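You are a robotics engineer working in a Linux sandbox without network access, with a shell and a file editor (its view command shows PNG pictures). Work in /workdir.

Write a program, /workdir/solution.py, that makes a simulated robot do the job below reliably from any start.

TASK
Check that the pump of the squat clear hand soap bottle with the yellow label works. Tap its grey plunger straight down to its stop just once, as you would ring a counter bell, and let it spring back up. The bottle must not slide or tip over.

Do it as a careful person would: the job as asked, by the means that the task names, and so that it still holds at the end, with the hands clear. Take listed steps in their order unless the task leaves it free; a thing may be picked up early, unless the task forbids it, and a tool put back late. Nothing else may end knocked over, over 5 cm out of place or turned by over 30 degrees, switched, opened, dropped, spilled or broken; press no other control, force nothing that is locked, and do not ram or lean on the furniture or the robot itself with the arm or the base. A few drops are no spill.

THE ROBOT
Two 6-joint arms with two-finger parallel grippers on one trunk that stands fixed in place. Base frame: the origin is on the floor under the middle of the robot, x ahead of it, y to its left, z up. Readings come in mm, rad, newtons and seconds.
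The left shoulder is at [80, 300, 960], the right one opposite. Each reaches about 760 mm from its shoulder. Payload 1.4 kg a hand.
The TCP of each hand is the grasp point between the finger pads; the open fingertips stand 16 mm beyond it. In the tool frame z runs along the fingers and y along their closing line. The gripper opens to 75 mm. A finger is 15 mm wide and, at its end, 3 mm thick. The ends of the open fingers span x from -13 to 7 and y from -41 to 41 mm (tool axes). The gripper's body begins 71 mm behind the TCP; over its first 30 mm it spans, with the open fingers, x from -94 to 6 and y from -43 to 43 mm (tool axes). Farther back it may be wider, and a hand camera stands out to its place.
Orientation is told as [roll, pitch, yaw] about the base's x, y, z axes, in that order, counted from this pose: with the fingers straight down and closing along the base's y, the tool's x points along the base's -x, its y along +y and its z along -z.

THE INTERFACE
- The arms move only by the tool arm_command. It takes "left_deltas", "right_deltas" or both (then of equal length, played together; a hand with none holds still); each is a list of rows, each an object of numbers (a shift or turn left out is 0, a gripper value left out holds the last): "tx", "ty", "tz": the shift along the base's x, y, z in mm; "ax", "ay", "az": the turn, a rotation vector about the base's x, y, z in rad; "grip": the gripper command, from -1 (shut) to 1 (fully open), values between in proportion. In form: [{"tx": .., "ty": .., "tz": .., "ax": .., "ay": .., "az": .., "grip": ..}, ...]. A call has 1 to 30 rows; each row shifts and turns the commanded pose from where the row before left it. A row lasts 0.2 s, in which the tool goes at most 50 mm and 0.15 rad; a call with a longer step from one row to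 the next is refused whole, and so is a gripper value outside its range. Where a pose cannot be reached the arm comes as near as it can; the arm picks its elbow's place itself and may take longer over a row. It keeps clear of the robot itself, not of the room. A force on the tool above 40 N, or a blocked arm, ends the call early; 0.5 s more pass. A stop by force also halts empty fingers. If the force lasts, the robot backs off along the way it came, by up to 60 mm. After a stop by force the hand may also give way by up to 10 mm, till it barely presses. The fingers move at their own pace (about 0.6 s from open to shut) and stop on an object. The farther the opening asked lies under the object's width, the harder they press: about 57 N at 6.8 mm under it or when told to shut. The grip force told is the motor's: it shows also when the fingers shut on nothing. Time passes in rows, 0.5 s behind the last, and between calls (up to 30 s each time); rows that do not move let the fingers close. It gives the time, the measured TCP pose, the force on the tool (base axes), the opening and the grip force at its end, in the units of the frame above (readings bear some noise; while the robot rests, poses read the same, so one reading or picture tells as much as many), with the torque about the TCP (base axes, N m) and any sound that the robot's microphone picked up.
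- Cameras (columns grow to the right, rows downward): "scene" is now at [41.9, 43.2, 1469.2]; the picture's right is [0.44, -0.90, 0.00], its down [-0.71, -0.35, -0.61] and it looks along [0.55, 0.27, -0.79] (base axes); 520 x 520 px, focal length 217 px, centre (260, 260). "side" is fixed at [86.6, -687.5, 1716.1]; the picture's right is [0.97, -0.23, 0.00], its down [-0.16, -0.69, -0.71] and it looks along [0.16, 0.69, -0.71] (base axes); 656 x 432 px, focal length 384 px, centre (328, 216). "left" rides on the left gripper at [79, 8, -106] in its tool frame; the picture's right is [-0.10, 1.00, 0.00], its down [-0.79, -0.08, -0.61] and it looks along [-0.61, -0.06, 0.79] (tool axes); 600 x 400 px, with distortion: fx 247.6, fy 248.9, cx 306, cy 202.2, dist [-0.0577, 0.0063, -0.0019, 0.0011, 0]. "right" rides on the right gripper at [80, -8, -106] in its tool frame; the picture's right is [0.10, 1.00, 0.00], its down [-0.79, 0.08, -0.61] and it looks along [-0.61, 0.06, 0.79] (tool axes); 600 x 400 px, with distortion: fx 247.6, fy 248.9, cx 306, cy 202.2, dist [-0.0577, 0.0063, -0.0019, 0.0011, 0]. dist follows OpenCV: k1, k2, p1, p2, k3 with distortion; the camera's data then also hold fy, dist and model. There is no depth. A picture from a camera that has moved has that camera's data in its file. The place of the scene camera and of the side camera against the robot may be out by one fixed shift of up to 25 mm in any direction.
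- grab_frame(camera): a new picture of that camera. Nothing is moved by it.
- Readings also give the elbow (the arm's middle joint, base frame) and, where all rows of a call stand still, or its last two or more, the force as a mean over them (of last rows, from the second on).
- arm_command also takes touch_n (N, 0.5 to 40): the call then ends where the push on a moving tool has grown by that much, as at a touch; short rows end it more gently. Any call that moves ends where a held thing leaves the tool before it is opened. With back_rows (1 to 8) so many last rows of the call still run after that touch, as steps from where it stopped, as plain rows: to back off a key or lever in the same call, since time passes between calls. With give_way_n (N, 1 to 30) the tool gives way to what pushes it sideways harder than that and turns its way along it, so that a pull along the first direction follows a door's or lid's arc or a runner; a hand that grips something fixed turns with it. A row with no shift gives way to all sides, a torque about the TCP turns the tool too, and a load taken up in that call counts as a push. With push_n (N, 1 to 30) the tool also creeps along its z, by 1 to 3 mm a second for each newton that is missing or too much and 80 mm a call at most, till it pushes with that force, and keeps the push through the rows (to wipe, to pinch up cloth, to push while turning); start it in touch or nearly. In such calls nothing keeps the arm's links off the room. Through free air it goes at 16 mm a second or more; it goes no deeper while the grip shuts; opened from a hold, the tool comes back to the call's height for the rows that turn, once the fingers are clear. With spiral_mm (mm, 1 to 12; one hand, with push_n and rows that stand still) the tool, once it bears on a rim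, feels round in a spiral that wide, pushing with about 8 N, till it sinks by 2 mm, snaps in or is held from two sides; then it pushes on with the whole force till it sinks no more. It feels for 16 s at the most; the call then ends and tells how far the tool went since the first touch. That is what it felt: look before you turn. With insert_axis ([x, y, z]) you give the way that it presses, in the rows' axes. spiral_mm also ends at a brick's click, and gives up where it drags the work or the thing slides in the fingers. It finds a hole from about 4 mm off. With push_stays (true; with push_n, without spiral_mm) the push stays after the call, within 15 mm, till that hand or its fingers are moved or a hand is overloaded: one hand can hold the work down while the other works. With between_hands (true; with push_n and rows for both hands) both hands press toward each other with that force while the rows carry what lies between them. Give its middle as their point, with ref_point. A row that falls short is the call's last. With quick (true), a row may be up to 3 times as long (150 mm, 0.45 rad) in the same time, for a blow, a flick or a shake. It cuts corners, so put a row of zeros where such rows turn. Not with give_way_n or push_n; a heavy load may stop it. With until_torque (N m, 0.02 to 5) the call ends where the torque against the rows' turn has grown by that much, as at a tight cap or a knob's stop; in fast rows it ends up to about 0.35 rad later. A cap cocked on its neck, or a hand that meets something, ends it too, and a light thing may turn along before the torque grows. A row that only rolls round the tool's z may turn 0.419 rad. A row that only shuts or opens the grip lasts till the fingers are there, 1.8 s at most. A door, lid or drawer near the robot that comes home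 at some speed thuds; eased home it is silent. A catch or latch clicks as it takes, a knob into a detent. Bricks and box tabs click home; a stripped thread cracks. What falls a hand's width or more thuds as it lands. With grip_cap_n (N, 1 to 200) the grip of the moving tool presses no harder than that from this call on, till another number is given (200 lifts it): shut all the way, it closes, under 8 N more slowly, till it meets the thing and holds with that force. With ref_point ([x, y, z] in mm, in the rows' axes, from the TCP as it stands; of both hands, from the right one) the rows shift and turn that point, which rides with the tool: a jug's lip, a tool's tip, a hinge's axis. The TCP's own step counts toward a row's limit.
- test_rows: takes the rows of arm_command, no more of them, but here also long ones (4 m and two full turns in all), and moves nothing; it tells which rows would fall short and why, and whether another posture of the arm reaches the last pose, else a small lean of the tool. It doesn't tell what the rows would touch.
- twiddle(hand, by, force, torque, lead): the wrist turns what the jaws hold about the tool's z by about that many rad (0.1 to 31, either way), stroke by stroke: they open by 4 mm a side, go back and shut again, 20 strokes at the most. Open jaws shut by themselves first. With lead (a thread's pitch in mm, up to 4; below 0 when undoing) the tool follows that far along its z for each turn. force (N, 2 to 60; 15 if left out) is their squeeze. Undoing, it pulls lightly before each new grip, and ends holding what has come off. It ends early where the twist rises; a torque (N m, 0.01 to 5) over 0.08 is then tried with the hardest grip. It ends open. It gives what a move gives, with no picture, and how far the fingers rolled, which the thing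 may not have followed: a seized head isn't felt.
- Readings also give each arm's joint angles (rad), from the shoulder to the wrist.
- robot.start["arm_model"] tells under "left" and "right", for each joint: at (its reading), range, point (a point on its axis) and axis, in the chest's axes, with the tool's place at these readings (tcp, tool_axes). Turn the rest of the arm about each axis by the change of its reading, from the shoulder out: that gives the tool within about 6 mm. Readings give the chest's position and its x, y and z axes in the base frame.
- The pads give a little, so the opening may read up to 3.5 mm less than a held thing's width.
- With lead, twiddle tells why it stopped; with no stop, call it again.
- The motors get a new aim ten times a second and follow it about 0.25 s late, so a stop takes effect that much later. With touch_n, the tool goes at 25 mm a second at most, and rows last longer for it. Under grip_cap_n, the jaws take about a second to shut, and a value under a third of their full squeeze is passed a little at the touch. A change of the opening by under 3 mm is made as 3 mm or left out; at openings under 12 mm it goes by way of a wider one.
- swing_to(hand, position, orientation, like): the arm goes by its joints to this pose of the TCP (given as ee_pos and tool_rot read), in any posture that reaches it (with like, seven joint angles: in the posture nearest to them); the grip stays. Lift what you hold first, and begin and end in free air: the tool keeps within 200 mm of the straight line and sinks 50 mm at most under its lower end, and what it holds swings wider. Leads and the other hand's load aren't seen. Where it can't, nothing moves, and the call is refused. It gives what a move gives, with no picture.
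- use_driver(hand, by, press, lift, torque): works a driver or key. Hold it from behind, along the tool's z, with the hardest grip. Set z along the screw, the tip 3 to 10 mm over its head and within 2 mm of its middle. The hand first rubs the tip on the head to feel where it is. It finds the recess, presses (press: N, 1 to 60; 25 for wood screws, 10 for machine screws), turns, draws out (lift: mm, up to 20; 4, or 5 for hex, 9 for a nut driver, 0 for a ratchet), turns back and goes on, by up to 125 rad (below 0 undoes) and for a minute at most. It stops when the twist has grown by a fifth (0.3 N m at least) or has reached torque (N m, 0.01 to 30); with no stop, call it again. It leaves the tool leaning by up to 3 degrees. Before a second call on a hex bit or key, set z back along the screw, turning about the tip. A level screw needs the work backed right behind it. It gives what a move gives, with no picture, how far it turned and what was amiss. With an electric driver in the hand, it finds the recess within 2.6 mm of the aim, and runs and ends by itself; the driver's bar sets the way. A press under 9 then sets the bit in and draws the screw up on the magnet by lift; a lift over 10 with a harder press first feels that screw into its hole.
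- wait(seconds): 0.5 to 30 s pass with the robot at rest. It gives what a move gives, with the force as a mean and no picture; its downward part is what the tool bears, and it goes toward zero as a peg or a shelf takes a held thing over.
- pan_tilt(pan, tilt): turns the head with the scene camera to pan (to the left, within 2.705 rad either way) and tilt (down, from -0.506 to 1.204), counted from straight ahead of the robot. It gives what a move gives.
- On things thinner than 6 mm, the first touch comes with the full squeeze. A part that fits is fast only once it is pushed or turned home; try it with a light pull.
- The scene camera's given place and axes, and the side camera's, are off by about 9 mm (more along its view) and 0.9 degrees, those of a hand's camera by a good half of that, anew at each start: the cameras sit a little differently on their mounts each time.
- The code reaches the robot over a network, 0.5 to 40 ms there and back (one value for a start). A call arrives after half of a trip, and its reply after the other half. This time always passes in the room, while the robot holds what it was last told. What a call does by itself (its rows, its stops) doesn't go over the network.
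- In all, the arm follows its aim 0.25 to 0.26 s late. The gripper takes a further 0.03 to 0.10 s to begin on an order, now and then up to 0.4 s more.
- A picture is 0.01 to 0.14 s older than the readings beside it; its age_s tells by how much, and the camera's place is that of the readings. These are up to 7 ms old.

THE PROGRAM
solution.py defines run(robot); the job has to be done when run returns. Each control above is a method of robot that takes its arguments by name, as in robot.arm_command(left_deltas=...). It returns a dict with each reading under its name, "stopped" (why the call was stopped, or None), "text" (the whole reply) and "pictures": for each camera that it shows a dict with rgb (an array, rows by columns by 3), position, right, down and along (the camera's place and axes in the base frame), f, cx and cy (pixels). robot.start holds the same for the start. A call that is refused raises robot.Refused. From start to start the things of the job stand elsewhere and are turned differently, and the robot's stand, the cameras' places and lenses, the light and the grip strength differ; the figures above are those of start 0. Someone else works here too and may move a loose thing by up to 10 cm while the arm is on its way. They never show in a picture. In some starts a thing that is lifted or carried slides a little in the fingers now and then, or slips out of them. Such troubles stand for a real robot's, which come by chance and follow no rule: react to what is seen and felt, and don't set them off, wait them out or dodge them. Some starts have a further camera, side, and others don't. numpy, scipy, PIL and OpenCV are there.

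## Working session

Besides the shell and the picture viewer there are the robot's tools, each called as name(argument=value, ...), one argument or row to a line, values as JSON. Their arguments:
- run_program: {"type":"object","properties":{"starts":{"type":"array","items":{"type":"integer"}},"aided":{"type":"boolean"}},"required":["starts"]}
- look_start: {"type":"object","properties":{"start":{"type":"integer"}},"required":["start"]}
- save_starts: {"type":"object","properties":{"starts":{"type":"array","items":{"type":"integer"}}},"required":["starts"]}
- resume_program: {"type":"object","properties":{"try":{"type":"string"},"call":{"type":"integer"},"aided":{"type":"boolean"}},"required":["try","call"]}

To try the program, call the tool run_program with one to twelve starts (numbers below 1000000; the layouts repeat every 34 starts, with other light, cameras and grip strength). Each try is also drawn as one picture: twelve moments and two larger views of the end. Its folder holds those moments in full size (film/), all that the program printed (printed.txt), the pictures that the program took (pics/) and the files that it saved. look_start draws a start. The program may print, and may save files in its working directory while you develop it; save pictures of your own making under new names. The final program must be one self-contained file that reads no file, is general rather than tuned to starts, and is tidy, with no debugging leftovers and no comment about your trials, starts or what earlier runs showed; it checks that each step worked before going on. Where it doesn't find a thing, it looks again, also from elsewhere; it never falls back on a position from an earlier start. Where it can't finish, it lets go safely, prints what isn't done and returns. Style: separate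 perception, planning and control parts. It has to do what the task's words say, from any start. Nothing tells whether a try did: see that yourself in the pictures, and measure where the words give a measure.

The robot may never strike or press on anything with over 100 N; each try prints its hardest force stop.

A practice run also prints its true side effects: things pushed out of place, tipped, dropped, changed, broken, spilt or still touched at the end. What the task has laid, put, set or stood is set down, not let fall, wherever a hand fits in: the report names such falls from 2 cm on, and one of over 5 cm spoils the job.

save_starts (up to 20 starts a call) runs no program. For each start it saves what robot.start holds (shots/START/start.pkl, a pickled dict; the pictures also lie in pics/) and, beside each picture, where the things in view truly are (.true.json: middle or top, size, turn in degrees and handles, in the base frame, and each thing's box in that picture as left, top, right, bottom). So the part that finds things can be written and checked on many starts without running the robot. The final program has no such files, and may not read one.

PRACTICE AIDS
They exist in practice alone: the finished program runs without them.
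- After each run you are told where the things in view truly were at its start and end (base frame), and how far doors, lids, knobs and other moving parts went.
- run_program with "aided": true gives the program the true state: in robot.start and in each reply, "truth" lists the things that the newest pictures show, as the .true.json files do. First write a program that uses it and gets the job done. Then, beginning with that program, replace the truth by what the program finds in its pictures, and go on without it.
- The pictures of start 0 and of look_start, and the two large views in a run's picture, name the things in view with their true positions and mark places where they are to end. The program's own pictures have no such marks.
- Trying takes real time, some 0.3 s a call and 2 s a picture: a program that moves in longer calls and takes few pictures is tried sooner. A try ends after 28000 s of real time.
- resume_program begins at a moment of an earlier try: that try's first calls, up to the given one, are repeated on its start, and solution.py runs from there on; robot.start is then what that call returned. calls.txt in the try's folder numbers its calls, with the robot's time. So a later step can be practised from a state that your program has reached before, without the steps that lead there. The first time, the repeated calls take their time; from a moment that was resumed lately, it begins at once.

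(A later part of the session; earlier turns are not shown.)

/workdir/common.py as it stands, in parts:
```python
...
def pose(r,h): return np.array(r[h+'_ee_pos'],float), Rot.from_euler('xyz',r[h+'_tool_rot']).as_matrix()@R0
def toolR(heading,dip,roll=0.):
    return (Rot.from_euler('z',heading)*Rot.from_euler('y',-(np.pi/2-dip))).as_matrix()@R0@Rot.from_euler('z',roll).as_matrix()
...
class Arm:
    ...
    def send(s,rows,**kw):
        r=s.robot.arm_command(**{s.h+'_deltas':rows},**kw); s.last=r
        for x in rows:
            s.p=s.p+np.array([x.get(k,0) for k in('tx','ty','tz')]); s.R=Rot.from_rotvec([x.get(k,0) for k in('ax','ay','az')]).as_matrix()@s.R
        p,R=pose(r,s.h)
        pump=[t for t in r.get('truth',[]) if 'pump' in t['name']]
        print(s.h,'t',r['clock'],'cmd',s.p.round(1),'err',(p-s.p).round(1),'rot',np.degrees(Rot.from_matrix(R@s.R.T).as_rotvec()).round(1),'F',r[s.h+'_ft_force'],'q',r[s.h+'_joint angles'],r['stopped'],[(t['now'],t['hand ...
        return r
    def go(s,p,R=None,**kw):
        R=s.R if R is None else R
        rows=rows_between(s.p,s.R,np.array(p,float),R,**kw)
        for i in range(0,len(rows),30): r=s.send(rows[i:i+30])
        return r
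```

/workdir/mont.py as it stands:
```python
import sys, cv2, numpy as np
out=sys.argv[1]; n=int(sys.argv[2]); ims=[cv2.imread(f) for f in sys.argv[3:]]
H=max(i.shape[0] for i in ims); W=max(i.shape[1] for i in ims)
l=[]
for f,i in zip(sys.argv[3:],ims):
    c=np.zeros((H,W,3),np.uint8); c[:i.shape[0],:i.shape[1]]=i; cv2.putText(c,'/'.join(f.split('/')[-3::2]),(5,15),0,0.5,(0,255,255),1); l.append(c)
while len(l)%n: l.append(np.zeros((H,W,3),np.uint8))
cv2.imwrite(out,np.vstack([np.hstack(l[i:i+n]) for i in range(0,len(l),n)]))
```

View /workdir/view/a.png

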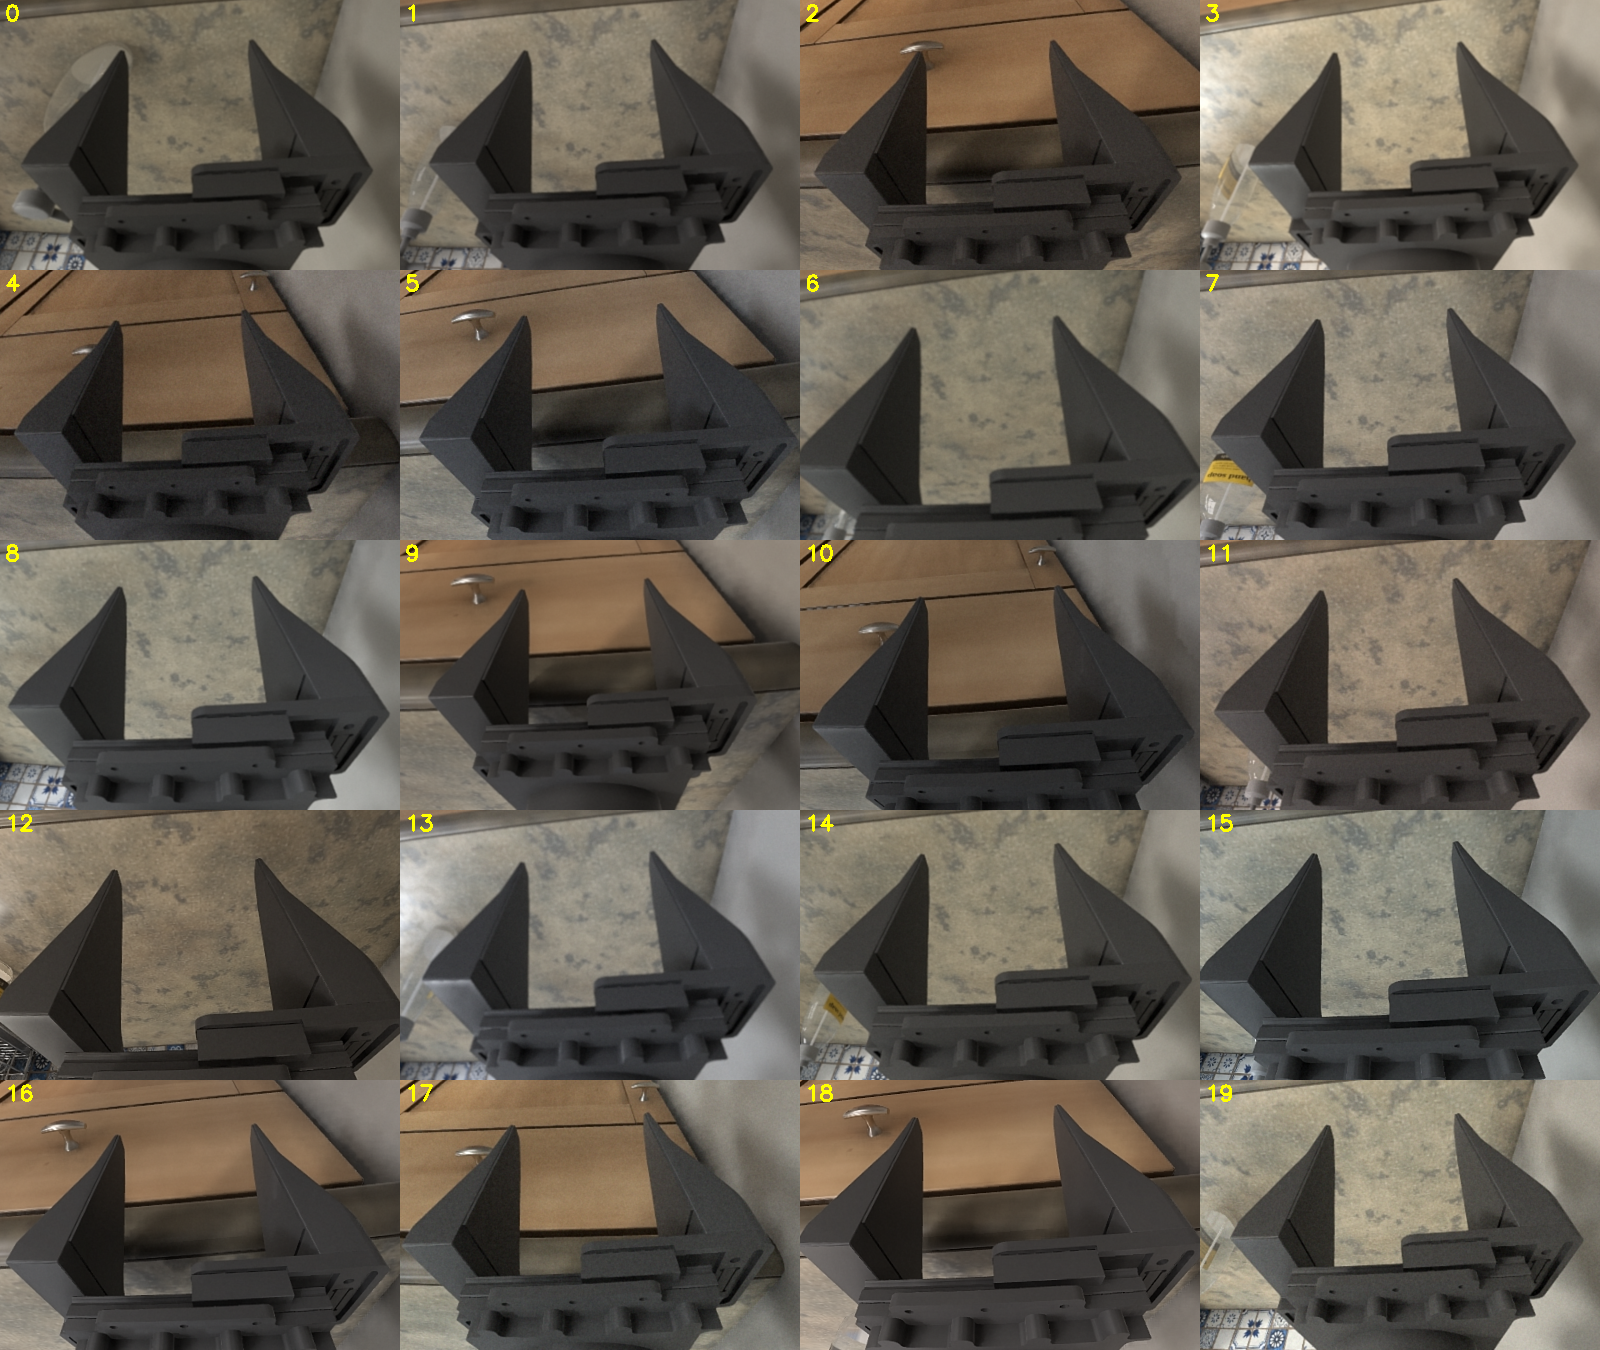

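```bash
cd /workdir; cat >> common.py <<'E'
class Kin:
    def __init__(s,start,h):
        m=start['arm_model'][h]; s.idx=[i for i,a in enumerate(m['axis']) if np.any(a)]
        s.at=np.array(m['at'])[s.idx]; s.rng=np.array(m['range'])[s.idx]
        C=np.array(start['chest axes']).T; c=np.array(start['chest position'])
        s.pts=np.array(m['point'])[s.idx]@C.T+c; s.ax=np.array(m['axis'])[s.idx]@C.T; s.ax/=np.linalg.norm(s.ax,axis=1)[:,None]
        s.tcp=C@m['tcp']+c; s.R=C@Rot.from_matrix(np.array(m['tool_axes']).T).as_matrix()
    def fk(s,q):
        R=np.eye(3); t=np.zeros(3); P=[];A=[]
        for p,a,d in zip(s.pts,s.ax,q-s.at):
            P.append(R@p+t); A.append(R@a)
            Q=Rot.from_rotvec(a*d).as_matrix()
            t=t+R@(p-Q@p); R=R@Q
        return R@s.tcp+t,R@s.R,np.array(P),np.array(A)
    def ik(s,p,R,q):
        q=np.array(q,float)
        for _ in range(100):
            p0,Ra,P,A=s.fk(q)
            e=np.r_[p-p0,300*Rot.from_matrix(R@Ra.T).as_rotvec()]
            if np.linalg.norm(e)<0.02: return q
            J=np.vstack([np.cross(A,p0-P).T,300*A.T])
            d=np.linalg.solve(J.T@J+25*np.eye(6),J.T@e)
            q=np.clip(q+d*min(1,0.3/np.abs(d).max()),s.rng[:,0],s.rng[:,1])
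        return None
    def q(s,r,h): return np.array(r[h+'_joint angles'])[s.idx]
KP=np.array([80,80,80,10,10,10.])
def loaded(k,q,F,tip=np.array([7,0,12.])):
    p,R,P,A=k.fk(q); J=np.cross(A,p+R@tip-P)/1000
    return q+J@np.array([0,0,-F])/KP
E
cat > e2.py <<'E'
def run(robot):
    np.set_printoptions(suppress=True,precision=2,linewidth=200)
    st=robot.start
    top=np.array([t for t in st['truth'] if 'pump' in t['name']][0]['handles'][0])
    a=Arm(robot,'left'); b=Arm(robot,'right'); k=Kin(st,'left')
    sh=np.array([60,300.])
    d=top[:2]-sh; hd=np.arctan2(d[1],d[0]); u=np.array([np.cos(hd),np.sin(hd),0])
    a.go([a.p[0],a.p[1],1150],toolR(0,np.radians(30)))
    R=toolR(hd,np.radians(8))
    a.go(top-u*120+[0,0,50],R)
    r=robot.grab_frame(camera='left'); print(r['truth'])
    dd=top[:2]-np.array([60,-300.]); h2=np.arctan2(dd[1],dd[0]); u2=np.array([np.cos(h2),np.sin(h2),0])
    b.go([b.p[0],b.p[1],1120],toolR(0,np.radians(45)))
    b.go(top-u2*220+[0,0,20],toolR(h2,np.radians(35)))
    b.go(top-u2*110+[0,0,20],toolR(h2,np.radians(30)))
    a.go(top-u*10+[0,0,45],grip=-1)
    robot.grab_frame(camera='left');robot.grab_frame(camera='right')
    a.go(top-u*10+[0,0,25])
    robot.grab_frame(camera='left');robot.grab_frame(camera='right')
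    q0=k.ik(a.p,a.R,k.q(a.last,'left')); p0=a.p.copy()
    for F in [1,2,3,4,6,8,10,12,14,16,18,20,22,24,26]:
        p,Rr,_,_=k.fk(loaded(k,q0,F))
        r=a.go(p,Rr)
        pm,Rm=pose(r,'left'); tip=pm+Rm@[7,0,12]-top
        print('   F',F,'tip',np.array([tip@u,np.cross(u,tip)[2],tip[2]]),[x for x in r if 'sound' in x or 'reach' in x])
        if F in(4,8,14,20): robot.grab_frame(camera='left');robot.grab_frame(camera='right')
        now=[t for t in r['truth'] if 'pump' in t['name']][0]['now']
        if r['stopped']: break
    print(r['text'])
    robot.grab_frame(camera='right');robot.grab_frame(camera='left')
    a.go(p0,R)
    a.go(p0+[0,0,30],R)
    robot.grab_frame(camera='right')
E
cat common.py e2.py > solution.py
```

```text
(no output)
```

run_program(
  starts=[1],
  aided=true,
)

```text
start 1: the program ran to its end; ended at 21 s after 29 calls; force stops 0; side effects: none; picture: runs/003_start1/film.png
truly, at the start (base frame, mm): grey hand soap pump middle [500.0, 87.0, 1074.0], slid to -0.0 (shut 0.0, open 12.0); hand soap bottle middle [499.0, 85.0, 980.0], turned 165.0 degrees; odds drawer middle [507.0, 174.0, 748.0], slid to 0.0 (shut 0.0, open 400.0); utensil drawer middle [507.0, -373.0, 748.0], slid to 0.0 (shut 0.0, open 400.0)
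truly, at the end (base frame, mm): grey hand soap pump middle [500.0, 87.0, 1074.0], slid to -0.0 (shut 0.0, open 12.0); hand soap bottle middle [499.0, 85.0, 980.0], turned 165.0 degrees; odds drawer middle [507.0, 174.0, 748.0], slid to 0.0 (shut 0.0, open 400.0)
truly, parts that move: grey hand soap pump slides from 0 (shut) to 12 (open) mm: -0 at the start, -0 to 9.6 on the way, -0 at the end; odds drawer slides from 0 (shut) to 400 (open) mm: 0 at the start, 0 to 0 on the way, 0 at the end; utensil drawer slides from 0 (shut) to 400 (open) mm: 0 at the start, 0 to 0 on the way, 0 at the end
 rot [-3.  -6.   0.1] F [-1.2, 1.8, 2.3] q [0.457, -0.084, 0.0, 2.047, -0.223, 1.573, 0.002] None [(2.5, [[499.0, 85.0, 1081.0]])]
   F 4 tip [-1.55 -0.73  8.29] []
left t 15.8 cmd [ 475.5   96.5 1043.5] err [11.8 -5.2 54.4] rot [-4.5 -9.1  0.1] F [-1.0, 0.2, 3.6] q [0.454, -0.084, 0.0, 2.047, -0.211, 1.571, 0.002] None [(5.3, [[499.0, 85.0, 1079.0]])]
   F 6 tip [-2.73  0.52  4.86] []
left t 16.5 cmd [ 468.4  100.  1022.8] err [18.2 -8.1 71.8] rot [ -6.  -12.1   0.1] F [-1.1, 0.6, 5.8] q [0.454, -0.082, 0.0, 2.049, -0.201, 1.571, 0.002] None [(7.6, [[499.0, 85.0, 1076.0]])]
   F 8 tip [-3.74  0.74  1.42] []
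left t 17.3 cmd [ 460.2  104.  1002.9] err [ 25.6 -12.4  89. ] rot [ -7.7 -15.3   0. ] F [1.1, -0.9, 8.8] q [0.456, -0.082, 0.0, 2.049, -0.192, 1.571, 0.002] None [(9.6, [[499.0, 85.0, 1074.0]])]
   F 10 tip [-4.42  0.1  -1.38] []
left t 18.6 cmd [451.  108.5 983.8] err [ 38.2 -17.5 121.3] rot [-10.5 -21.5   0.2] F [-0.2, -0.8, 0.4] q [0.454, -0.086, 0.0, 2.044, -0.23, 1.573, 0.0] stopped in row 1 (left hand): the arm was blocked (hand on something outside); the commanded pose is now the measured one [(0.0, [[499.0, 85.0, 1084.0]])]
   F 12 tip [-0.68  1.11 12.31] []
clock: 18.6
left_ee_pos: [489.2, 91.0, 1105.1]
left_tool_rot: [0.0, -1.414, -0.452]
left_ft_force: [-0.2, -0.8, 0.4]
left_moment: [-0.12, -0.21, 0.01]
left_opening: 0.0
left_grasp_force: 40.2
left_joint angles: [0.454, -0.086, 0.0, 2.044, -0.23, 1.573, 0.0]
left_elbow: [57.9, 301.0, 1223.0]
right_ee_pos: [413.6, 9.7, 1102.6]
right_tool_rot: [-0.002, -1.04, 0.721]
right_ft_force: [0.5, 0.2, 0.4]
right_moment: [-0.03, -0.01, 0.01]
right_opening: 75.0
right_grasp_force: 0.0
right_joint angles: [0.719, 0.059, 0.0, 1.597, 0.443, 1.571, -0.002]
right_elbow: [86.7, -275.9, 1224.1]
left joints allow a turn about the tool's z of: [2.094, -1.92]
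chest position: [0.0, 0.1, 960.1]
chest axes: [[1.0, 0.0, 0.0], [0.0, 1.0, 0.0], [0.0, 0.0, 1.0]]
head pan, tilt: [-0.012, 0.756]
stops so far: 1
stopped in row 1 (left hand): the arm was blocked (hand on something outside); the commanded pose is now the measured one
left t 20.0 cmd [ 490.    89.4 1109. ] err [ 33.2 -14.1 101.9] rot [ -8.6 -17.7   0.3] F [-3.7, 1.7, -2.4] q [0.452, -0.003, 0.0, 1.888, -0.517, 1.573, -0.002] None [(-0.0, [[499.0, 85.0, 1084.0]])]
left t 20.7 cmd [ 490.    89.4 1139. ] err [ 33.3 -15.4 104.2] rot [ -8.9 -18.3   0.2] F [-3.1, 2.3, -4.1] q [0.456, -0.003, 0.0, 1.772, -0.414, 1.574, -0.002] None [(-0.0, [[499.0, 85.0, 1084.0]])]
```

```bash
cd /workdir; head -24 runs/003_start1/printed.txt; P=runs/003_start1/pics; ls $P/*.png; python3 mont.py view/a.png 3 $(ls $P/*.png | grep -v 000_ | head -9)
```

```text
left t 2.4 cmd [ 306.1  298.7 1150. ] err [-0.9 -0.2  2.5] rot [ 0.   0.4 -0.2] F [0.0, 1.9, 0.4] q [0.01, -0.677, 0.0, 1.869, 0.909, 1.578, 0.003] None [(-0.0, [[499.0, 85.0, 1084.0]])]
left t 3.9 cmd [ 391.2  137.8 1134. ] err [0.6 2.3 4.1] rot [-0.6 -0.2  0.7] F [0.0, 1.2, 2.5] q [0.45, -0.536, 0.0, 2.243, -0.003, 1.578, 0.009] None [(-0.0, [[499.0, 85.0, 1084.0]])]
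[{'name': 'grey hand soap pump', 'centre': [500.0, 87.0, 1074.0], 'handles': [[499.0, 85.0, 1084.0]], 'moves': 'slides', 'axis': [0.0, 0.0, -1.0], 'now': -0.0, 'shut_open': [0.0, 12.0]}, {'name': 'hand soap bottle', 'centre': [499.0, 85.0, 980.0], 'size': [82.0, 42.0, 141.0], 'yaw': 165.0, 'tilt': 0, 'foot_top_z': [910.0, 1051.0]}, {'name': 'odds drawer', 'centre': [507.0, 174.0, 748.0], 'handles': [[294.0, 174.0, 768.0]], 'moves': 'slides', 'axis': [-1.0, 0.0, 0.0], 'now': 0.0, 'shut_open': [0.0, 400.0]}, {'name': 'utensil drawer', 'centre': [507.0, -373.0, 748.0], 'handles': [[294.0, -373.0, 768.0]], 'moves': 'slides', 'axis': [-1.0, 0.0, 0.0], 'now': 0.0, 'shut_open': [0.0, 400.0]}]
right t 5.9 cmd [ 237.7 -462.5 1120. ] err [-0.5  0.6  0.3] rot [-0.1  0.4 -0.2] F [2.0, 0.8, -0.7] q [-1.054, -0.328, 0.0, 1.614, 1.4, 0.916, -0.895] None [(-0.0, [[499.0, 85.0, 1084.0]])]
right t 8.6 cmd [ 333.6  -60.1 1104. ] err [-3.  -4.2 -4.3] rot [-0.3  0.4 -0.1] F [0.2, -2.3, -0.6] q [0.716, -0.29, 0.0, 1.852, 0.628, 1.567, 0.0] None [(-0.0, [[499.0, 85.0, 1084.0]])]
right t 9.8 cmd [ 416.3   12.5 1104. ] err [-2.6 -2.8 -2.1] rot [-0.4  0.3 -0. ] F [-3.8, -4.7, -3.0] q [0.719, 0.059, 0.0, 1.599, 0.443, 1.573, 0.0] None [(-0.0, [[499.0, 85.0, 1084.0]])]
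left t 10.9 cmd [ 490.    89.4 1129. ] err [-0.6  2.3 -0.4] rot [-0.2  0.2  0.4] F [-5.3, 2.1, -4.4] q [0.452, -0.099, 0.0, 1.976, -0.164, 1.574, 0.005] None [(-0.0, [[499.0, 85.0, 1084.0]])]
left t 11.7 cmd [ 490.    89.4 1109. ] err [-0.3  1.3  7. ] rot [-0.5 -0.4  0.4] F [0.5, 0.4, 2.9] q [0.454, -0.094, 0.0, 2.032, -0.237, 1.574, 0.005] None [(-0.0, [[499.0, 85.0, 1084.0]])]
left t 12.6 cmd [ 488.3   90.2 1097.8] err [0.9 0.5 8.1] rot [-0.6 -0.9  0.2] F [3.3, -0.9, 3.3] q [0.454, -0.086, 0.0, 2.04, -0.227, 1.573, 0.002] None [(-0.0, [[499.0, 85.0, 1084.0]])]
   F 1 tip [-0.55  0.83 13.11] []
left t 13.4 cmd [ 486.4   91.2 1086.6] err [ 2.5 -0.5 18.3] rot [-1.4 -2.7  0.1] F [2.7, -0.9, 4.9] q [0.454, -0.086, 0.0, 2.042, -0.229, 1.573, 0.002] None [(0.1, [[499.0, 85.0, 1084.0]])]
   F 2 tip [-0.84  0.69 12.09] []
left t 14.1 cmd [ 484.1   92.3 1075.6] err [ 4.2 -2.  27.9] rot [-2.3 -4.3  0.1] F [3.6, -1.5, 4.2] q [0.456, -0.086, 0.0, 2.044, -0.223, 1.573, 0.002] None [(1.3, [[499.0, 85.0, 1083.0]])]
   F 3 tip [-1.24  0.05 10.64] []
left t 14.9 cmd [ 481.5   93.6 1064.8] err [ 6.2 -3.9 36.4] rot [-3.  -6.   0.1] F [-1.2, 1.8, 2.3] q [0.457, -0.084, 0.0, 2.047, -0.223, 1.573, 0.002] None [(2.5, [[499.0, 85.0, 1081.0]])]
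   F 4 tip [-1.55 -0.73  8.29] []
left t 15.8 cmd [ 475.5   96.5 1043.5] err [11.8 -5.2 54.4] rot [-4.5 -9.1  0.1] F [-1.0, 0.2, 3.6] q [0.454, -0.084, 0.0, 2.047, -0.211, 1.571, 0.002] None [(5.3, [[499.0, 85.0, 1079.0]])]
   F 6 tip [-2.73  0.52  4.86] []
left t 16.5 cmd [ 468.4  100.  1022.8] err [18.2 -8.1 71.8] rot [ -6.  -12.1   0.1] F [-1.1, 0.6, 5.8] q [0.454, -0.082, 0.0, 2.049, -0.201, 1.571, 0.002] None [(7.6, [[499.0, 85.0, 1076.0]])]
   F 8 tip [-3.74  0.74  1.42] []
left t 17.3 cmd [ 460.2  104.  1002.9] err [ 25.6 -12.4  89. ] rot [ -7.7 -15.3   0. ] F [1.1, -0.9, 8.8] q [0.456, -0.082, 0.0, 2.049, -0.192, 1.571, 0.002] None [(9.6, [[499.0, 85.0, 1074.0]])]
   F 10 tip [-4.42  0.1  -1.38] []
left t 18.6 cmd [451.  108.5 983.8] err [ 38.2 -17.5 121.3] rot [-10.5 -21.5   0.2] F [-0.2, -0.8, 0.4] q [0.454, -0.086, 0.0, 2.044, -0.23, 1.573, 0.0] stopped in row 1 (left hand): the arm was blocked (hand on something outside); the commanded pose is now the measured one [(0.0, [[499.0, 85.0, 1084.0]])]
   F 12 tip [-0.68  1.11 12.31] []
runs/003_start1/pics/000_left.png
runs/003_start1/pics/000_right.png
runs/003_start1/pics/000_scene.png
runs/003_start1/pics/000_side.png
runs/003_start1/pics/003_left.png
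runs/003_start1/pics/010_left.png
runs/003_start1/pics/011_right.png
runs/003_start1/pics/013_left.png
runs/003_start1/pics/014_right.png
runs/003_start1/pics/019_left.png
runs/003_start1/pics/020_right.png
runs/003_start1/pics/024_left.png
runs/003_start1/pics/025_right.png
runs/003_start1/pics/028_right.png
runs/003_start1/pics/029_left.png
runs/003_start1/pics/032_right.png
```

View /workdir/view/a.png

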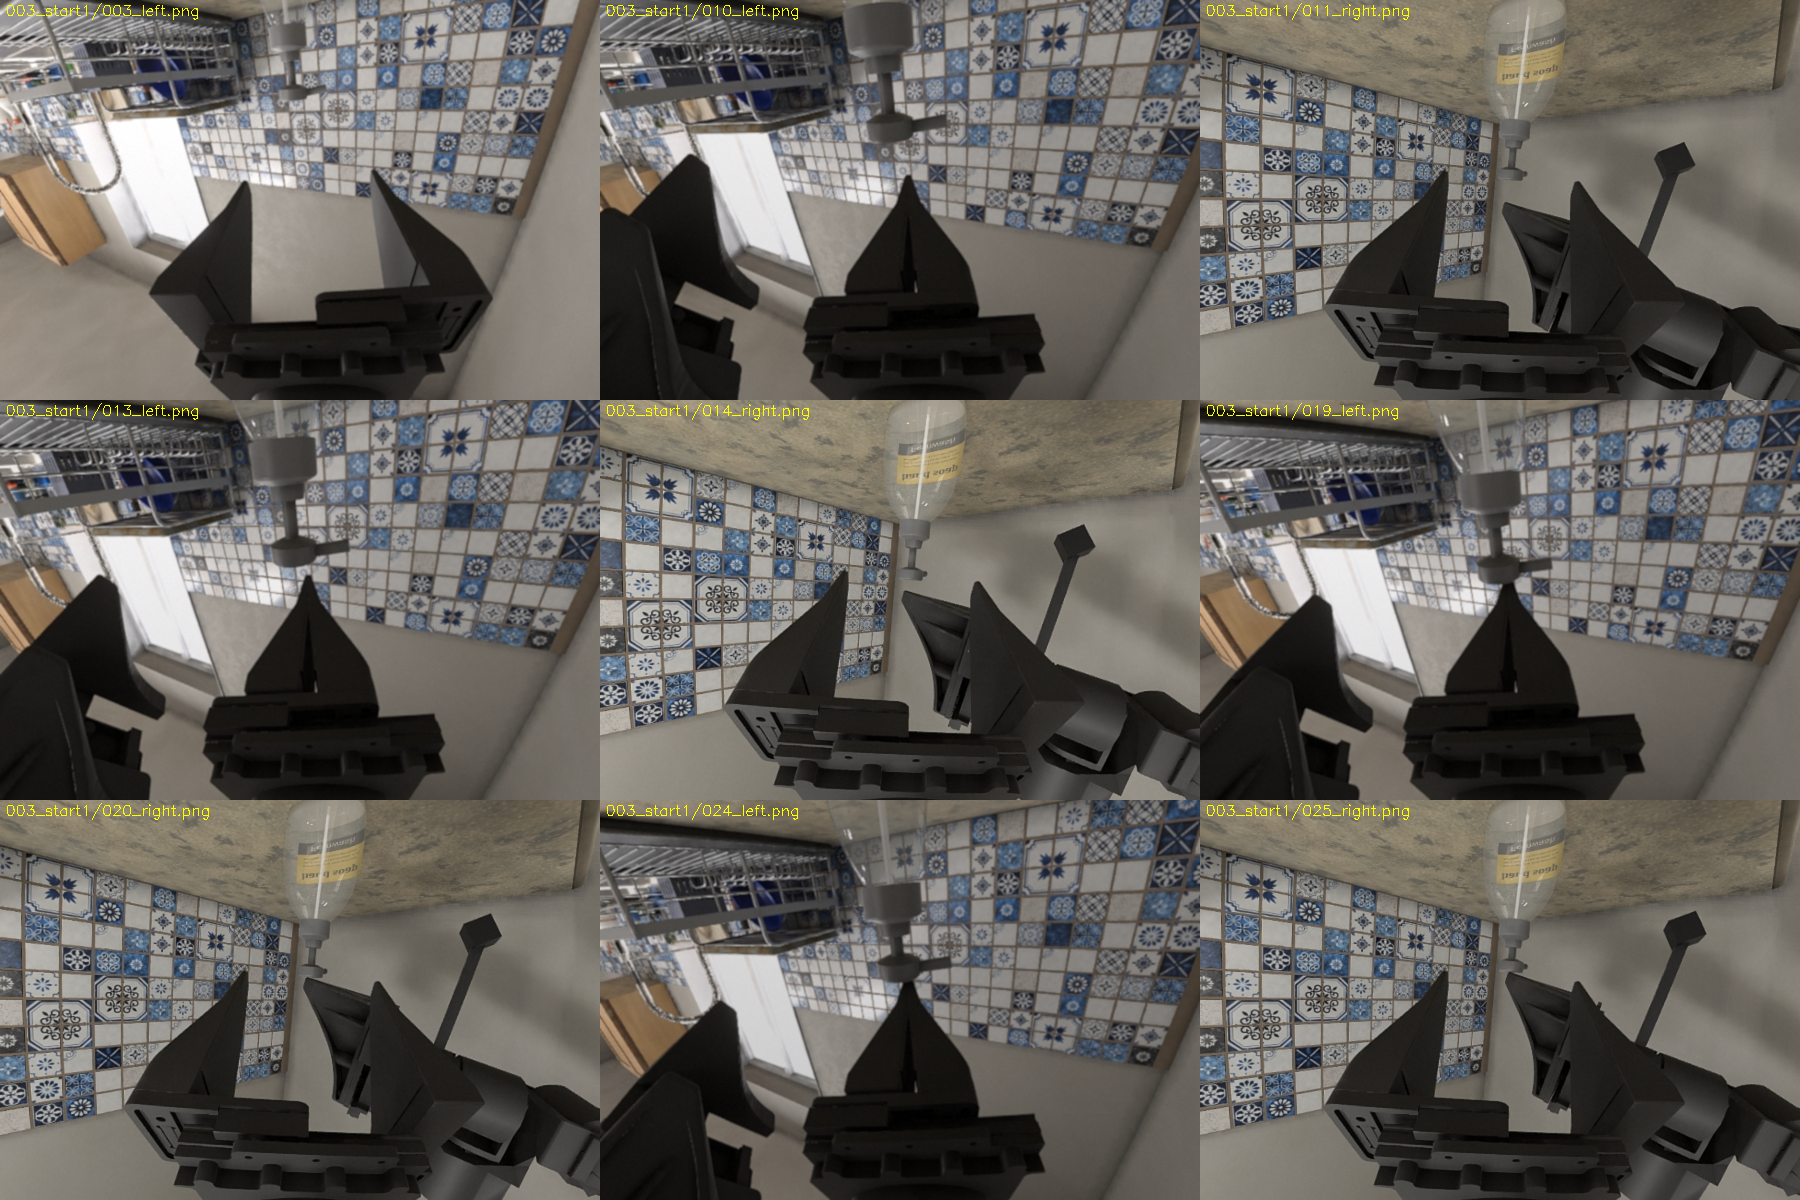

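```bash
cd /workdir; cat >> common.py <<'E'
def path_rows(poses):
    return [dict(zip(('tx','ty','tz','ax','ay','az'),map(float,np.r_[b[0]-a[0],Rot.from_matrix(b[1]@a[1].T).as_rotvec()]))) for a,b in zip(poses,poses[1:])]
def thing(r,n): return [t for t in r['truth'] if n in t['name']][0]
E
cat > e3.py <<'E'
def run(robot):
    np.set_printoptions(suppress=True,precision=2,linewidth=200)
    st=robot.start
    top=np.array(thing(st,'pump')['handles'][0])
    a=Arm(robot,'left'); k=Kin(st,'left')
    sh=np.array([60,300.])
    d=top[:2]-sh; hd=np.arctan2(d[1],d[0]); u=np.array([np.cos(hd),np.sin(hd),0])
    a.go([a.p[0],a.p[1],1150],toolR(0,np.radians(30)))
    R=toolR(hd,np.radians(8))
    a.go(top-u*120+[0,0,50],R)
    a.go(top-u*10+[0,0,45],grip=-1)
    a.go(top-u*10+[0,0,25])
    q0=k.ik(a.p,a.R,k.q(a.last,'left')); p0=a.p.copy()
    prof=[5,10,15,15,7,0,-2]
    poses=[(a.p,a.R)]+[k.fk(loaded(k,q0,F))[:2] for F in prof]
    r=a.send(path_rows(poses),quick=True)
    print(r['text'])
    print(r['truth'])
E
cat common.py e3.py > solution.py
```

```text
(no output)
```

run_program(
  starts=[1],
  aided=true,
)

```text
start 1: the program ran to its end; ended at 8 s after 5 calls; force stops 0; side effects: none; picture: runs/004_start1/film.png
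truly, at the start (base frame, mm): grey hand soap pump middle [500.0, 87.0, 1074.0], slid to -0.0 (shut 0.0, open 12.0); hand soap bottle middle [499.0, 85.0, 980.0], turned 165.0 degrees; odds drawer middle [507.0, 174.0, 748.0], slid to 0.0 (shut 0.0, open 400.0); utensil drawer middle [507.0, -373.0, 748.0], slid to 0.0 (shut 0.0, open 400.0)
truly, at the end (base frame, mm): grey hand soap pump middle [500.0, 87.0, 1074.0], slid to -0.0 (shut 0.0, open 12.0); hand soap bottle middle [499.0, 85.0, 980.0], turned 165.0 degrees; odds drawer middle [507.0, 174.0, 748.0], slid to 0.0 (shut 0.0, open 400.0); utensil drawer middle [507.0, -373.0, 748.0], slid to 0.0 (shut 0.0, open 400.0)
truly, parts that move: grey hand soap pump slides from 0 (shut) to 12 (open) mm: -0 at the start, -0 to -0 on the way, -0 at the end; odds drawer slides from 0 (shut) to 400 (open) mm: 0 at the start, 0 to 0 on the way, 0 at the end; utensil drawer slides from 0 (shut) to 400 (open) mm: 0 at the start, 0 to 0 on the way, 0 at the end
left t 2.4 cmd [ 306.1  298.7 1150. ] err [-0.9 -0.2  2.5] rot [ 0.   0.4 -0.2] F [0.0, 1.9, 0.4] q [0.01, -0.677, 0.0, 1.869, 0.909, 1.578, 0.003] None [(-0.0, [[499.0, 85.0, 1084.0]])]
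left t 3.9 cmd [ 391.2  137.8 1134. ] err [0.1 1.6 3.8] rot [-0.2 -0.1  0.3] F [-0.7, 1.5, 1.8] q [0.452, -0.536, 0.0, 2.241, 0.002, 1.573, 0.003] None [(-0.0, [[499.0, 85.0, 1084.0]])]
left t 5.0 cmd [ 490.    89.4 1129. ] err [-2.6  2.4 -1. ] rot [0.1 0.3 0.2] F [-4.7, 3.0, -3.2] q [0.454, -0.105, 0.0, 1.981, -0.161, 1.573, 0.0] None [(-0.0, [[499.0, 85.0, 1084.0]])]
left t 5.8 cmd [ 490.    89.4 1109. ] err [-1.8  0.6  6.9] rot [-0.2 -0.4  0.1] F [2.0, -0.6, 2.9] q [0.457, -0.098, 0.0, 2.033, -0.234, 1.574, 0.0] None [(-0.0, [[499.0, 85.0, 1084.0]])]
left t 7.7 cmd [ 492.5   88.2 1131.7] err [ -0.4   0.2 -14.3] rot [0.9 1.7 0.2] F [1.2, -0.6, -0.5] q [0.457, -0.087, 0.0, 2.047, -0.29, 1.576, 0.0] None [(-0.0, [[499.0, 85.0, 1084.0]])]
clock: 7.7
left_ee_pos: [492.1, 88.4, 1117.4]
left_tool_rot: [0.007, -1.47, -0.459]
left_ft_force: [1.2, -0.6, -0.5]
left_moment: [-0.02, 0.13, -0.01]
left_opening: 0.0
left_grasp_force: 40.6
left_joint angles: [0.457, -0.087, 0.0, 2.047, -0.29, 1.576, 0.0]
left_elbow: [57.2, 301.0, 1223.1]
right_ee_pos: [237.8, -462.4, 1034.5]
right_tool_rot: [-0.005, -0.003, -0.004]
right_ft_force: [0.5, -0.5, 0.2]
right_moment: [0.02, -0.02, 0.02]
right_opening: 75.0
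right_grasp_force: 0.1
right_joint angles: [-0.63, 0.024, 0.0, 1.583, 1.527, 1.574, -0.628]
right_elbow: [81.0, -315.1, 1224.1]
left joints allow a turn about the tool's z of: [1.92, -1.92]
chest position: [0.0, 0.1, 960.1]
chest axes: [[1.0, 0.0, 0.0], [0.0, 1.0, 0.0], [0.0, 0.0, 1.0]]
head pan, tilt: [-0.012, 0.756]
[{'name': 'grey hand soap pump', 'centre': [500.0, 87.0, 1074.0], 'handles': [[499.0, 85.0, 1084.0]], 'moves': 'slides', 'axis': [0.0, 0.0, -1.0], 'now': -0.0, 'shut_open': [0.0, 12.0]}, {'name': 'hand soap bottle', 'centre': [499.0, 85.0, 980.0], 'size': [82.0, 42.0, 141.0], 'yaw': 165.0, 'tilt': 0, 'foot_top_z': [910.0, 1051.0]}, {'name': 'odds drawer', 'centre': [507.0, 174.0, 748.0], 'handles': [[294.0, 174.0, 768.0]], 'moves': 'slides', 'axis': [-1.0, 0.0, 0.0], 'now': 0.0, 'shut_open': [0.0, 400.0]}, {'name': 'utensil drawer', 'centre': [507.0, -373.0, 748.0], 'handles': [[294.0, -373.0, 768.0]], 'moves': 'slides', 'axis': [-1.0, 0.0, 0.0], 'now': 0.0, 'shut_open': [0.0, 400.0]}]
```

View /workdir/runs/004_start1/film.png

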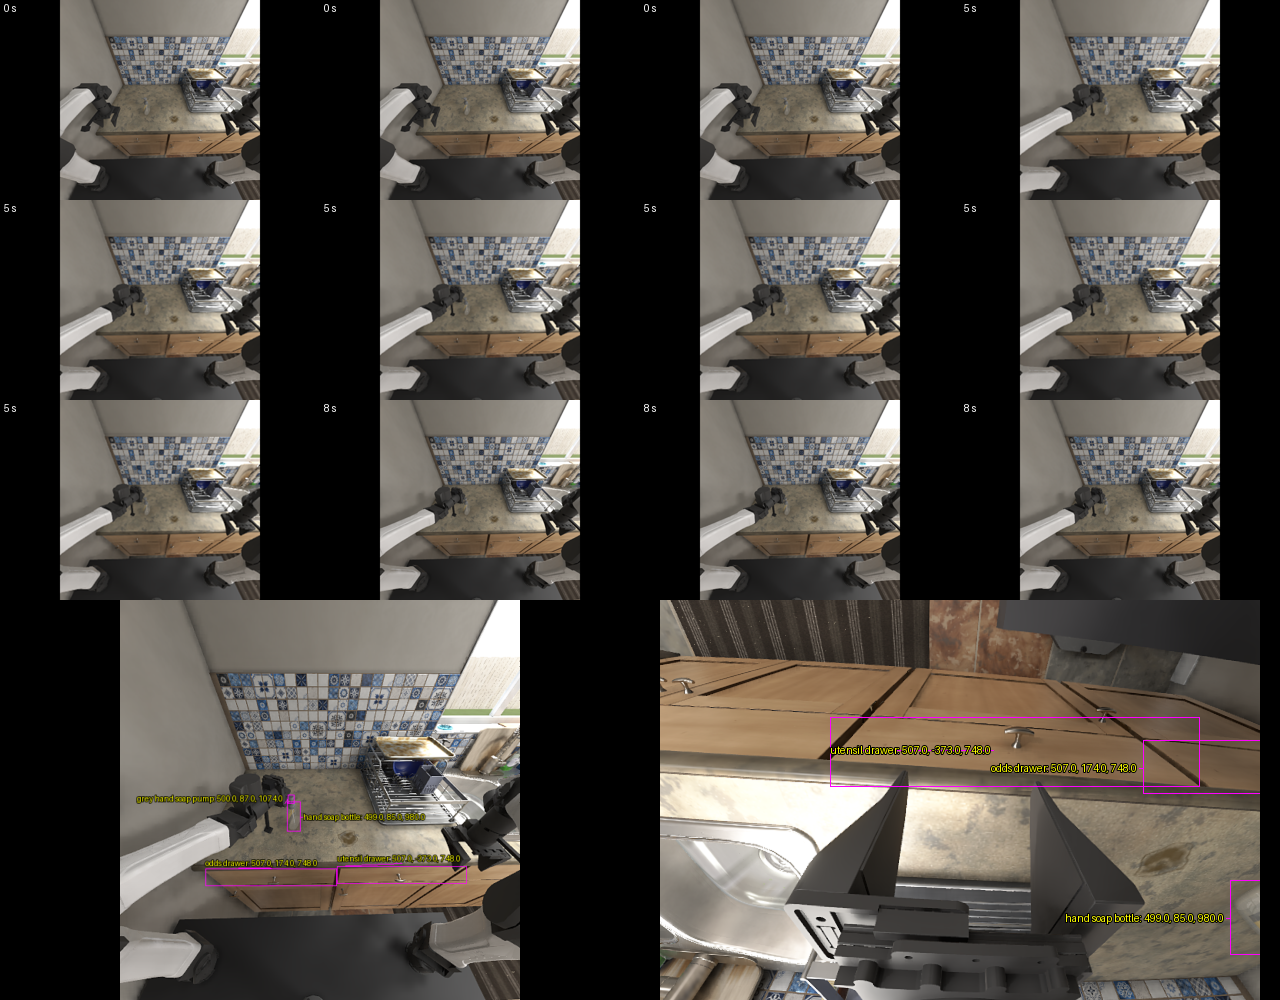

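```bash
cd /workdir; ls -la runs/004_start1/film runs/003_start1/film; cat runs/004_start1/calls.txt
```

```text
runs/003_start1/film:
total 2368
drwxr-xr-x 2 agent agent   4096 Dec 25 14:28 .
drwxr-xr-x 4 agent agent   4096 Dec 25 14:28 ..
-rw-r--r-- 1 agent agent 218293 Jan  1  1970 00_0s.png
-rw-r--r-- 1 agent agent 218293 Jan  1  1970 01_0s.png
-rw-r--r-- 1 agent agent 189637 Jan  1  1970 02_6s.png
-rw-r--r-- 1 agent agent 189637 Jan  1  1970 03_6s.png
-rw-r--r-- 1 agent agent 189637 Jan  1  1970 04_6s.png
-rw-r--r-- 1 agent agent 189454 Jan  1  1970 05_11s.png
-rw-r--r-- 1 agent agent 189454 Jan  1  1970 06_11s.png
-rw-r--r-- 1 agent agent 189314 Jan  1  1970 07_16s.png
-rw-r--r-- 1 agent agent 189314 Jan  1  1970 08_16s.png
-rw-r--r-- 1 agent agent 189314 Jan  1  1970 09_16s.png
-rw-r--r-- 1 agent agent 214982 Jan  1  1970 10_21s.png
-rw-r--r-- 1 agent agent 214982 Jan  1  1970 11_21s.png

runs/004_start1/film:
total 2420
drwxr-xr-x 2 agent agent   4096 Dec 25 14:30 .
drwxr-xr-x 4 agent agent   4096 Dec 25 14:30 ..
-rw-r--r-- 1 agent agent 218293 Jan  1  1970 00_0s.png
-rw-r--r-- 1 agent agent 218293 Jan  1  1970 01_0s.png
-rw-r--r-- 1 agent agent 218293 Jan  1  1970 02_0s.png
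-rw-r--r-- 1 agent agent 189919 Jan  1  1970 03_5s.png
-rw-r--r-- 1 agent agent 189919 Jan  1  1970 04_5s.png
-rw-r--r-- 1 agent agent 189919 Jan  1  1970 05_5s.png
-rw-r--r-- 1 agent agent 189919 Jan  1  1970 06_5s.png
-rw-r--r-- 1 agent agent 189919 Jan  1  1970 07_5s.png
-rw-r--r-- 1 agent agent 189919 Jan  1  1970 08_5s.png
-rw-r--r-- 1 agent agent 216209 Jan  1  1970 09_8s.png
-rw-r--r-- 1 agent agent 216209 Jan  1  1970 10_8s.png
-rw-r--r-- 1 agent agent 216209 Jan  1  1970 11_8s.png
1 2.4 s arm_command
2 3.9 s arm_command
3 5.0 s arm_command
4 5.8 s arm_command
5 7.7 s arm_command
```

```bash
cd /workdir; cat > e4.py <<'E'
def run(robot):
    np.set_printoptions(suppress=True,precision=2,linewidth=200)
    st=robot.start
    top=np.array(thing(st,'pump')['handles'][0])
    a=Arm(robot,'left'); k=Kin(st,'left')
    sh=np.array([60,300.])
    d=top[:2]-sh; hd=np.arctan2(d[1],d[0]); u=np.array([np.cos(hd),np.sin(hd),0])
    a.go([a.p[0],a.p[1],1150],toolR(0,np.radians(30)))
    R=toolR(hd,np.radians(8))
    a.go(top-u*120+[0,0,50],R)
    a.go(top-u*10+[0,0,45],grip=-1)
    a.go(top-u*10+[0,0,25])
    q0=k.ik(a.p,a.R,k.q(a.last,'left')); p0=a.p.copy()
    for down,up in [([12],[0]),([7,14],[6,-2]),([8,16],[7,-2]),([9,18],[8,-2]),([10,20],[9,-2])]:
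        print('---',down)
        for prof in (down,up):
            poses=[(a.p,a.R)]+[k.fk(loaded(k,q0,F))[:2] for F in prof]
            r=a.send(path_rows(poses),quick=True)
            pm,Rm=pose(r,'left'); tip=pm+Rm@[7,0,12]-top
            print('    tip',np.array([tip@u,np.cross(u,tip)[2],tip[2]]),[x for x in r if 'sound' in x or 'reach' in x],thing(r,'bottle')['tilt'])
            if r['stopped']: a.p,a.R=pose(r,'left'); break
        a.go(p0,R)
E
cat common.py e4.py > solution.py
```

```text
(no output)
```

run_program(
  starts=[1],
  aided=true,
)

```text
start 1: the program ran to its end; ended at 17 s after 14 calls; force stops 0; side effects: spilled 9 ml or g; clear pump is still touched; something was spilt; picture: runs/005_start1/film.png
truly, at the start (base frame, mm): grey hand soap pump middle [500.0, 87.0, 1074.0], slid to -0.0 (shut 0.0, open 12.0); hand soap bottle middle [499.0, 85.0, 980.0], turned 165.0 degrees; odds drawer middle [507.0, 174.0, 748.0], slid to 0.0 (shut 0.0, open 400.0); utensil drawer middle [507.0, -373.0, 748.0], slid to 0.0 (shut 0.0, open 400.0)
truly, at the end (base frame, mm): grey hand soap pump middle [487.0, 95.0, 1074.0], slid to 2.2 (shut 0.0, open 12.0); hand soap bottle middle [493.0, 89.0, 983.0], turned 166.0 degrees; odds drawer middle [507.0, 174.0, 748.0], slid to 0.0 (shut 0.0, open 400.0); utensil drawer middle [507.0, -373.0, 748.0], slid to 0.0 (shut 0.0, open 400.0)
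truly, parts that move: grey hand soap pump slides from 0 (shut) to 12 (open) mm: -0 at the start, -0 to 4.6 on the way, 2.2 at the end; odds drawer slides from 0 (shut) to 400 (open) mm: 0 at the start, 0 to 0 on the way, 0 at the end; utensil drawer slides from 0 (shut) to 400 (open) mm: 0 at the start, 0 to 0 on the way, 0 at the end
 blocked (hand on something outside); the commanded pose is now the measured one [(-0.0, [[499.0, 85.0, 1084.0]])]
    tip [-1.49 -0.21 12.62] [] 0
left t 7.8 cmd [ 490.    89.4 1109. ] err [-2.1  1.5 -3.9] rot [0.3 1.2 0.1] F [-0.6, 0.6, 0.3] q [0.454, -0.089, 0.0, 2.044, -0.222, 1.569, 0.005] None [(0.0, [[499.0, 85.0, 1084.0]])]
--- [7, 14]
left t 9.2 cmd [440.8 113.5 965.6] err [ 52.6 -25.4 144.9] rot [-13.4 -26.6   0.1] F [-0.4, -0.1, 2.7] q [0.454, -0.075, 0.0, 2.039, -0.265, 1.571, 0.005] stopped in row 2 (left hand): the arm was blocked (hand on something outside); the commanded pose is now the measured one [(-0.0, [[499.0, 85.0, 1084.0]])]
    tip [ 4.62  0.28 18.03] [] 0
left t 10.0 cmd [ 490.    89.4 1109. ] err [-0.1 -0.2 -4.1] rot [0.3 1.2 0.2] F [2.3, -1.5, 2.0] q [0.456, -0.079, 0.0, 2.035, -0.225, 1.574, 0.005] None [(0.2, [[497.0, 85.0, 1084.0]])]
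--- [8, 16]
left t 11.4 cmd [429.7 119.  948.4] err [ 70.6 -22.3 146.4] rot [-12.8 -28.4   2.1] F [1.2, -0.1, 2.6] q [0.442, -0.047, 0.0, 2.03, -0.234, 1.597, -0.002] stopped in row 2 (left hand): the arm was blocked (hand on something outside); the commanded pose is now the measured one [(3.5, [[498.0, 85.0, 1081.0]])]
    tip [ 6.58 11.56  1.79] [] 0
left t 12.1 cmd [ 490.    89.4 1109. ] err [-1.8  1.6 -7.6] rot [0.9 1.7 0.1] F [2.2, -2.6, -1.2] q [0.456, -0.084, 0.0, 2.042, -0.213, 1.573, -0.002] None [(0.1, [[486.0, 78.0, 1085.0]])]
--- [9, 18]
left t 13.6 cmd [417.7 124.8 932.1] err [ 81.8 -36.4 165.9] rot [-15.8 -33.1   0.8] F [-1.5, 1.5, 2.4] q [0.454, -0.042, 0.0, 2.037, -0.272, 1.585, 0.0] stopped in row 2 (left hand): the arm was blocked (hand on something outside); the commanded pose is now the measured one [(4.6, [[500.0, 90.0, 1080.0]])]
    tip [9.76 3.45 5.27] [] 2
left t 14.3 cmd [ 490.    89.4 1109. ] err [-1.1 -0.6 -4.6] rot [ 0.7  1.5 -0.3] F [3.2, -1.9, 2.5] q [0.456, -0.08, 0.0, 2.032, -0.213, 1.566, 0.0] None [(0.6, [[489.0, 91.0, 1085.0]])]
--- [10, 20]
left t 15.7 cmd [405. 131. 917.] err [ 95.6 -45.8 187.8] rot [-18.6 -37.8   0. ] F [-2.0, 1.2, 1.4] q [0.454, -0.04, 0.0, 2.026, -0.284, 1.567, 0.0] stopped in row 2 (left hand): the arm was blocked (hand on something outside); the commanded pose is now the measured one [(-0.0, [[499.0, 88.0, 1084.0]])]
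    tip [12.33  0.88 12.29] [] 1
left t 16.6 cmd [ 490.    89.4 1109. ] err [-0.7  0.4 -6.7] rot [ 0.9  2.  -0.2] F [-0.7, -0.6, 0.2] q [0.452, -0.077, 0.0, 2.028, -0.202, 1.564, 0.002] None [(2.2, [[486.0, 93.0, 1083.0]])]
```

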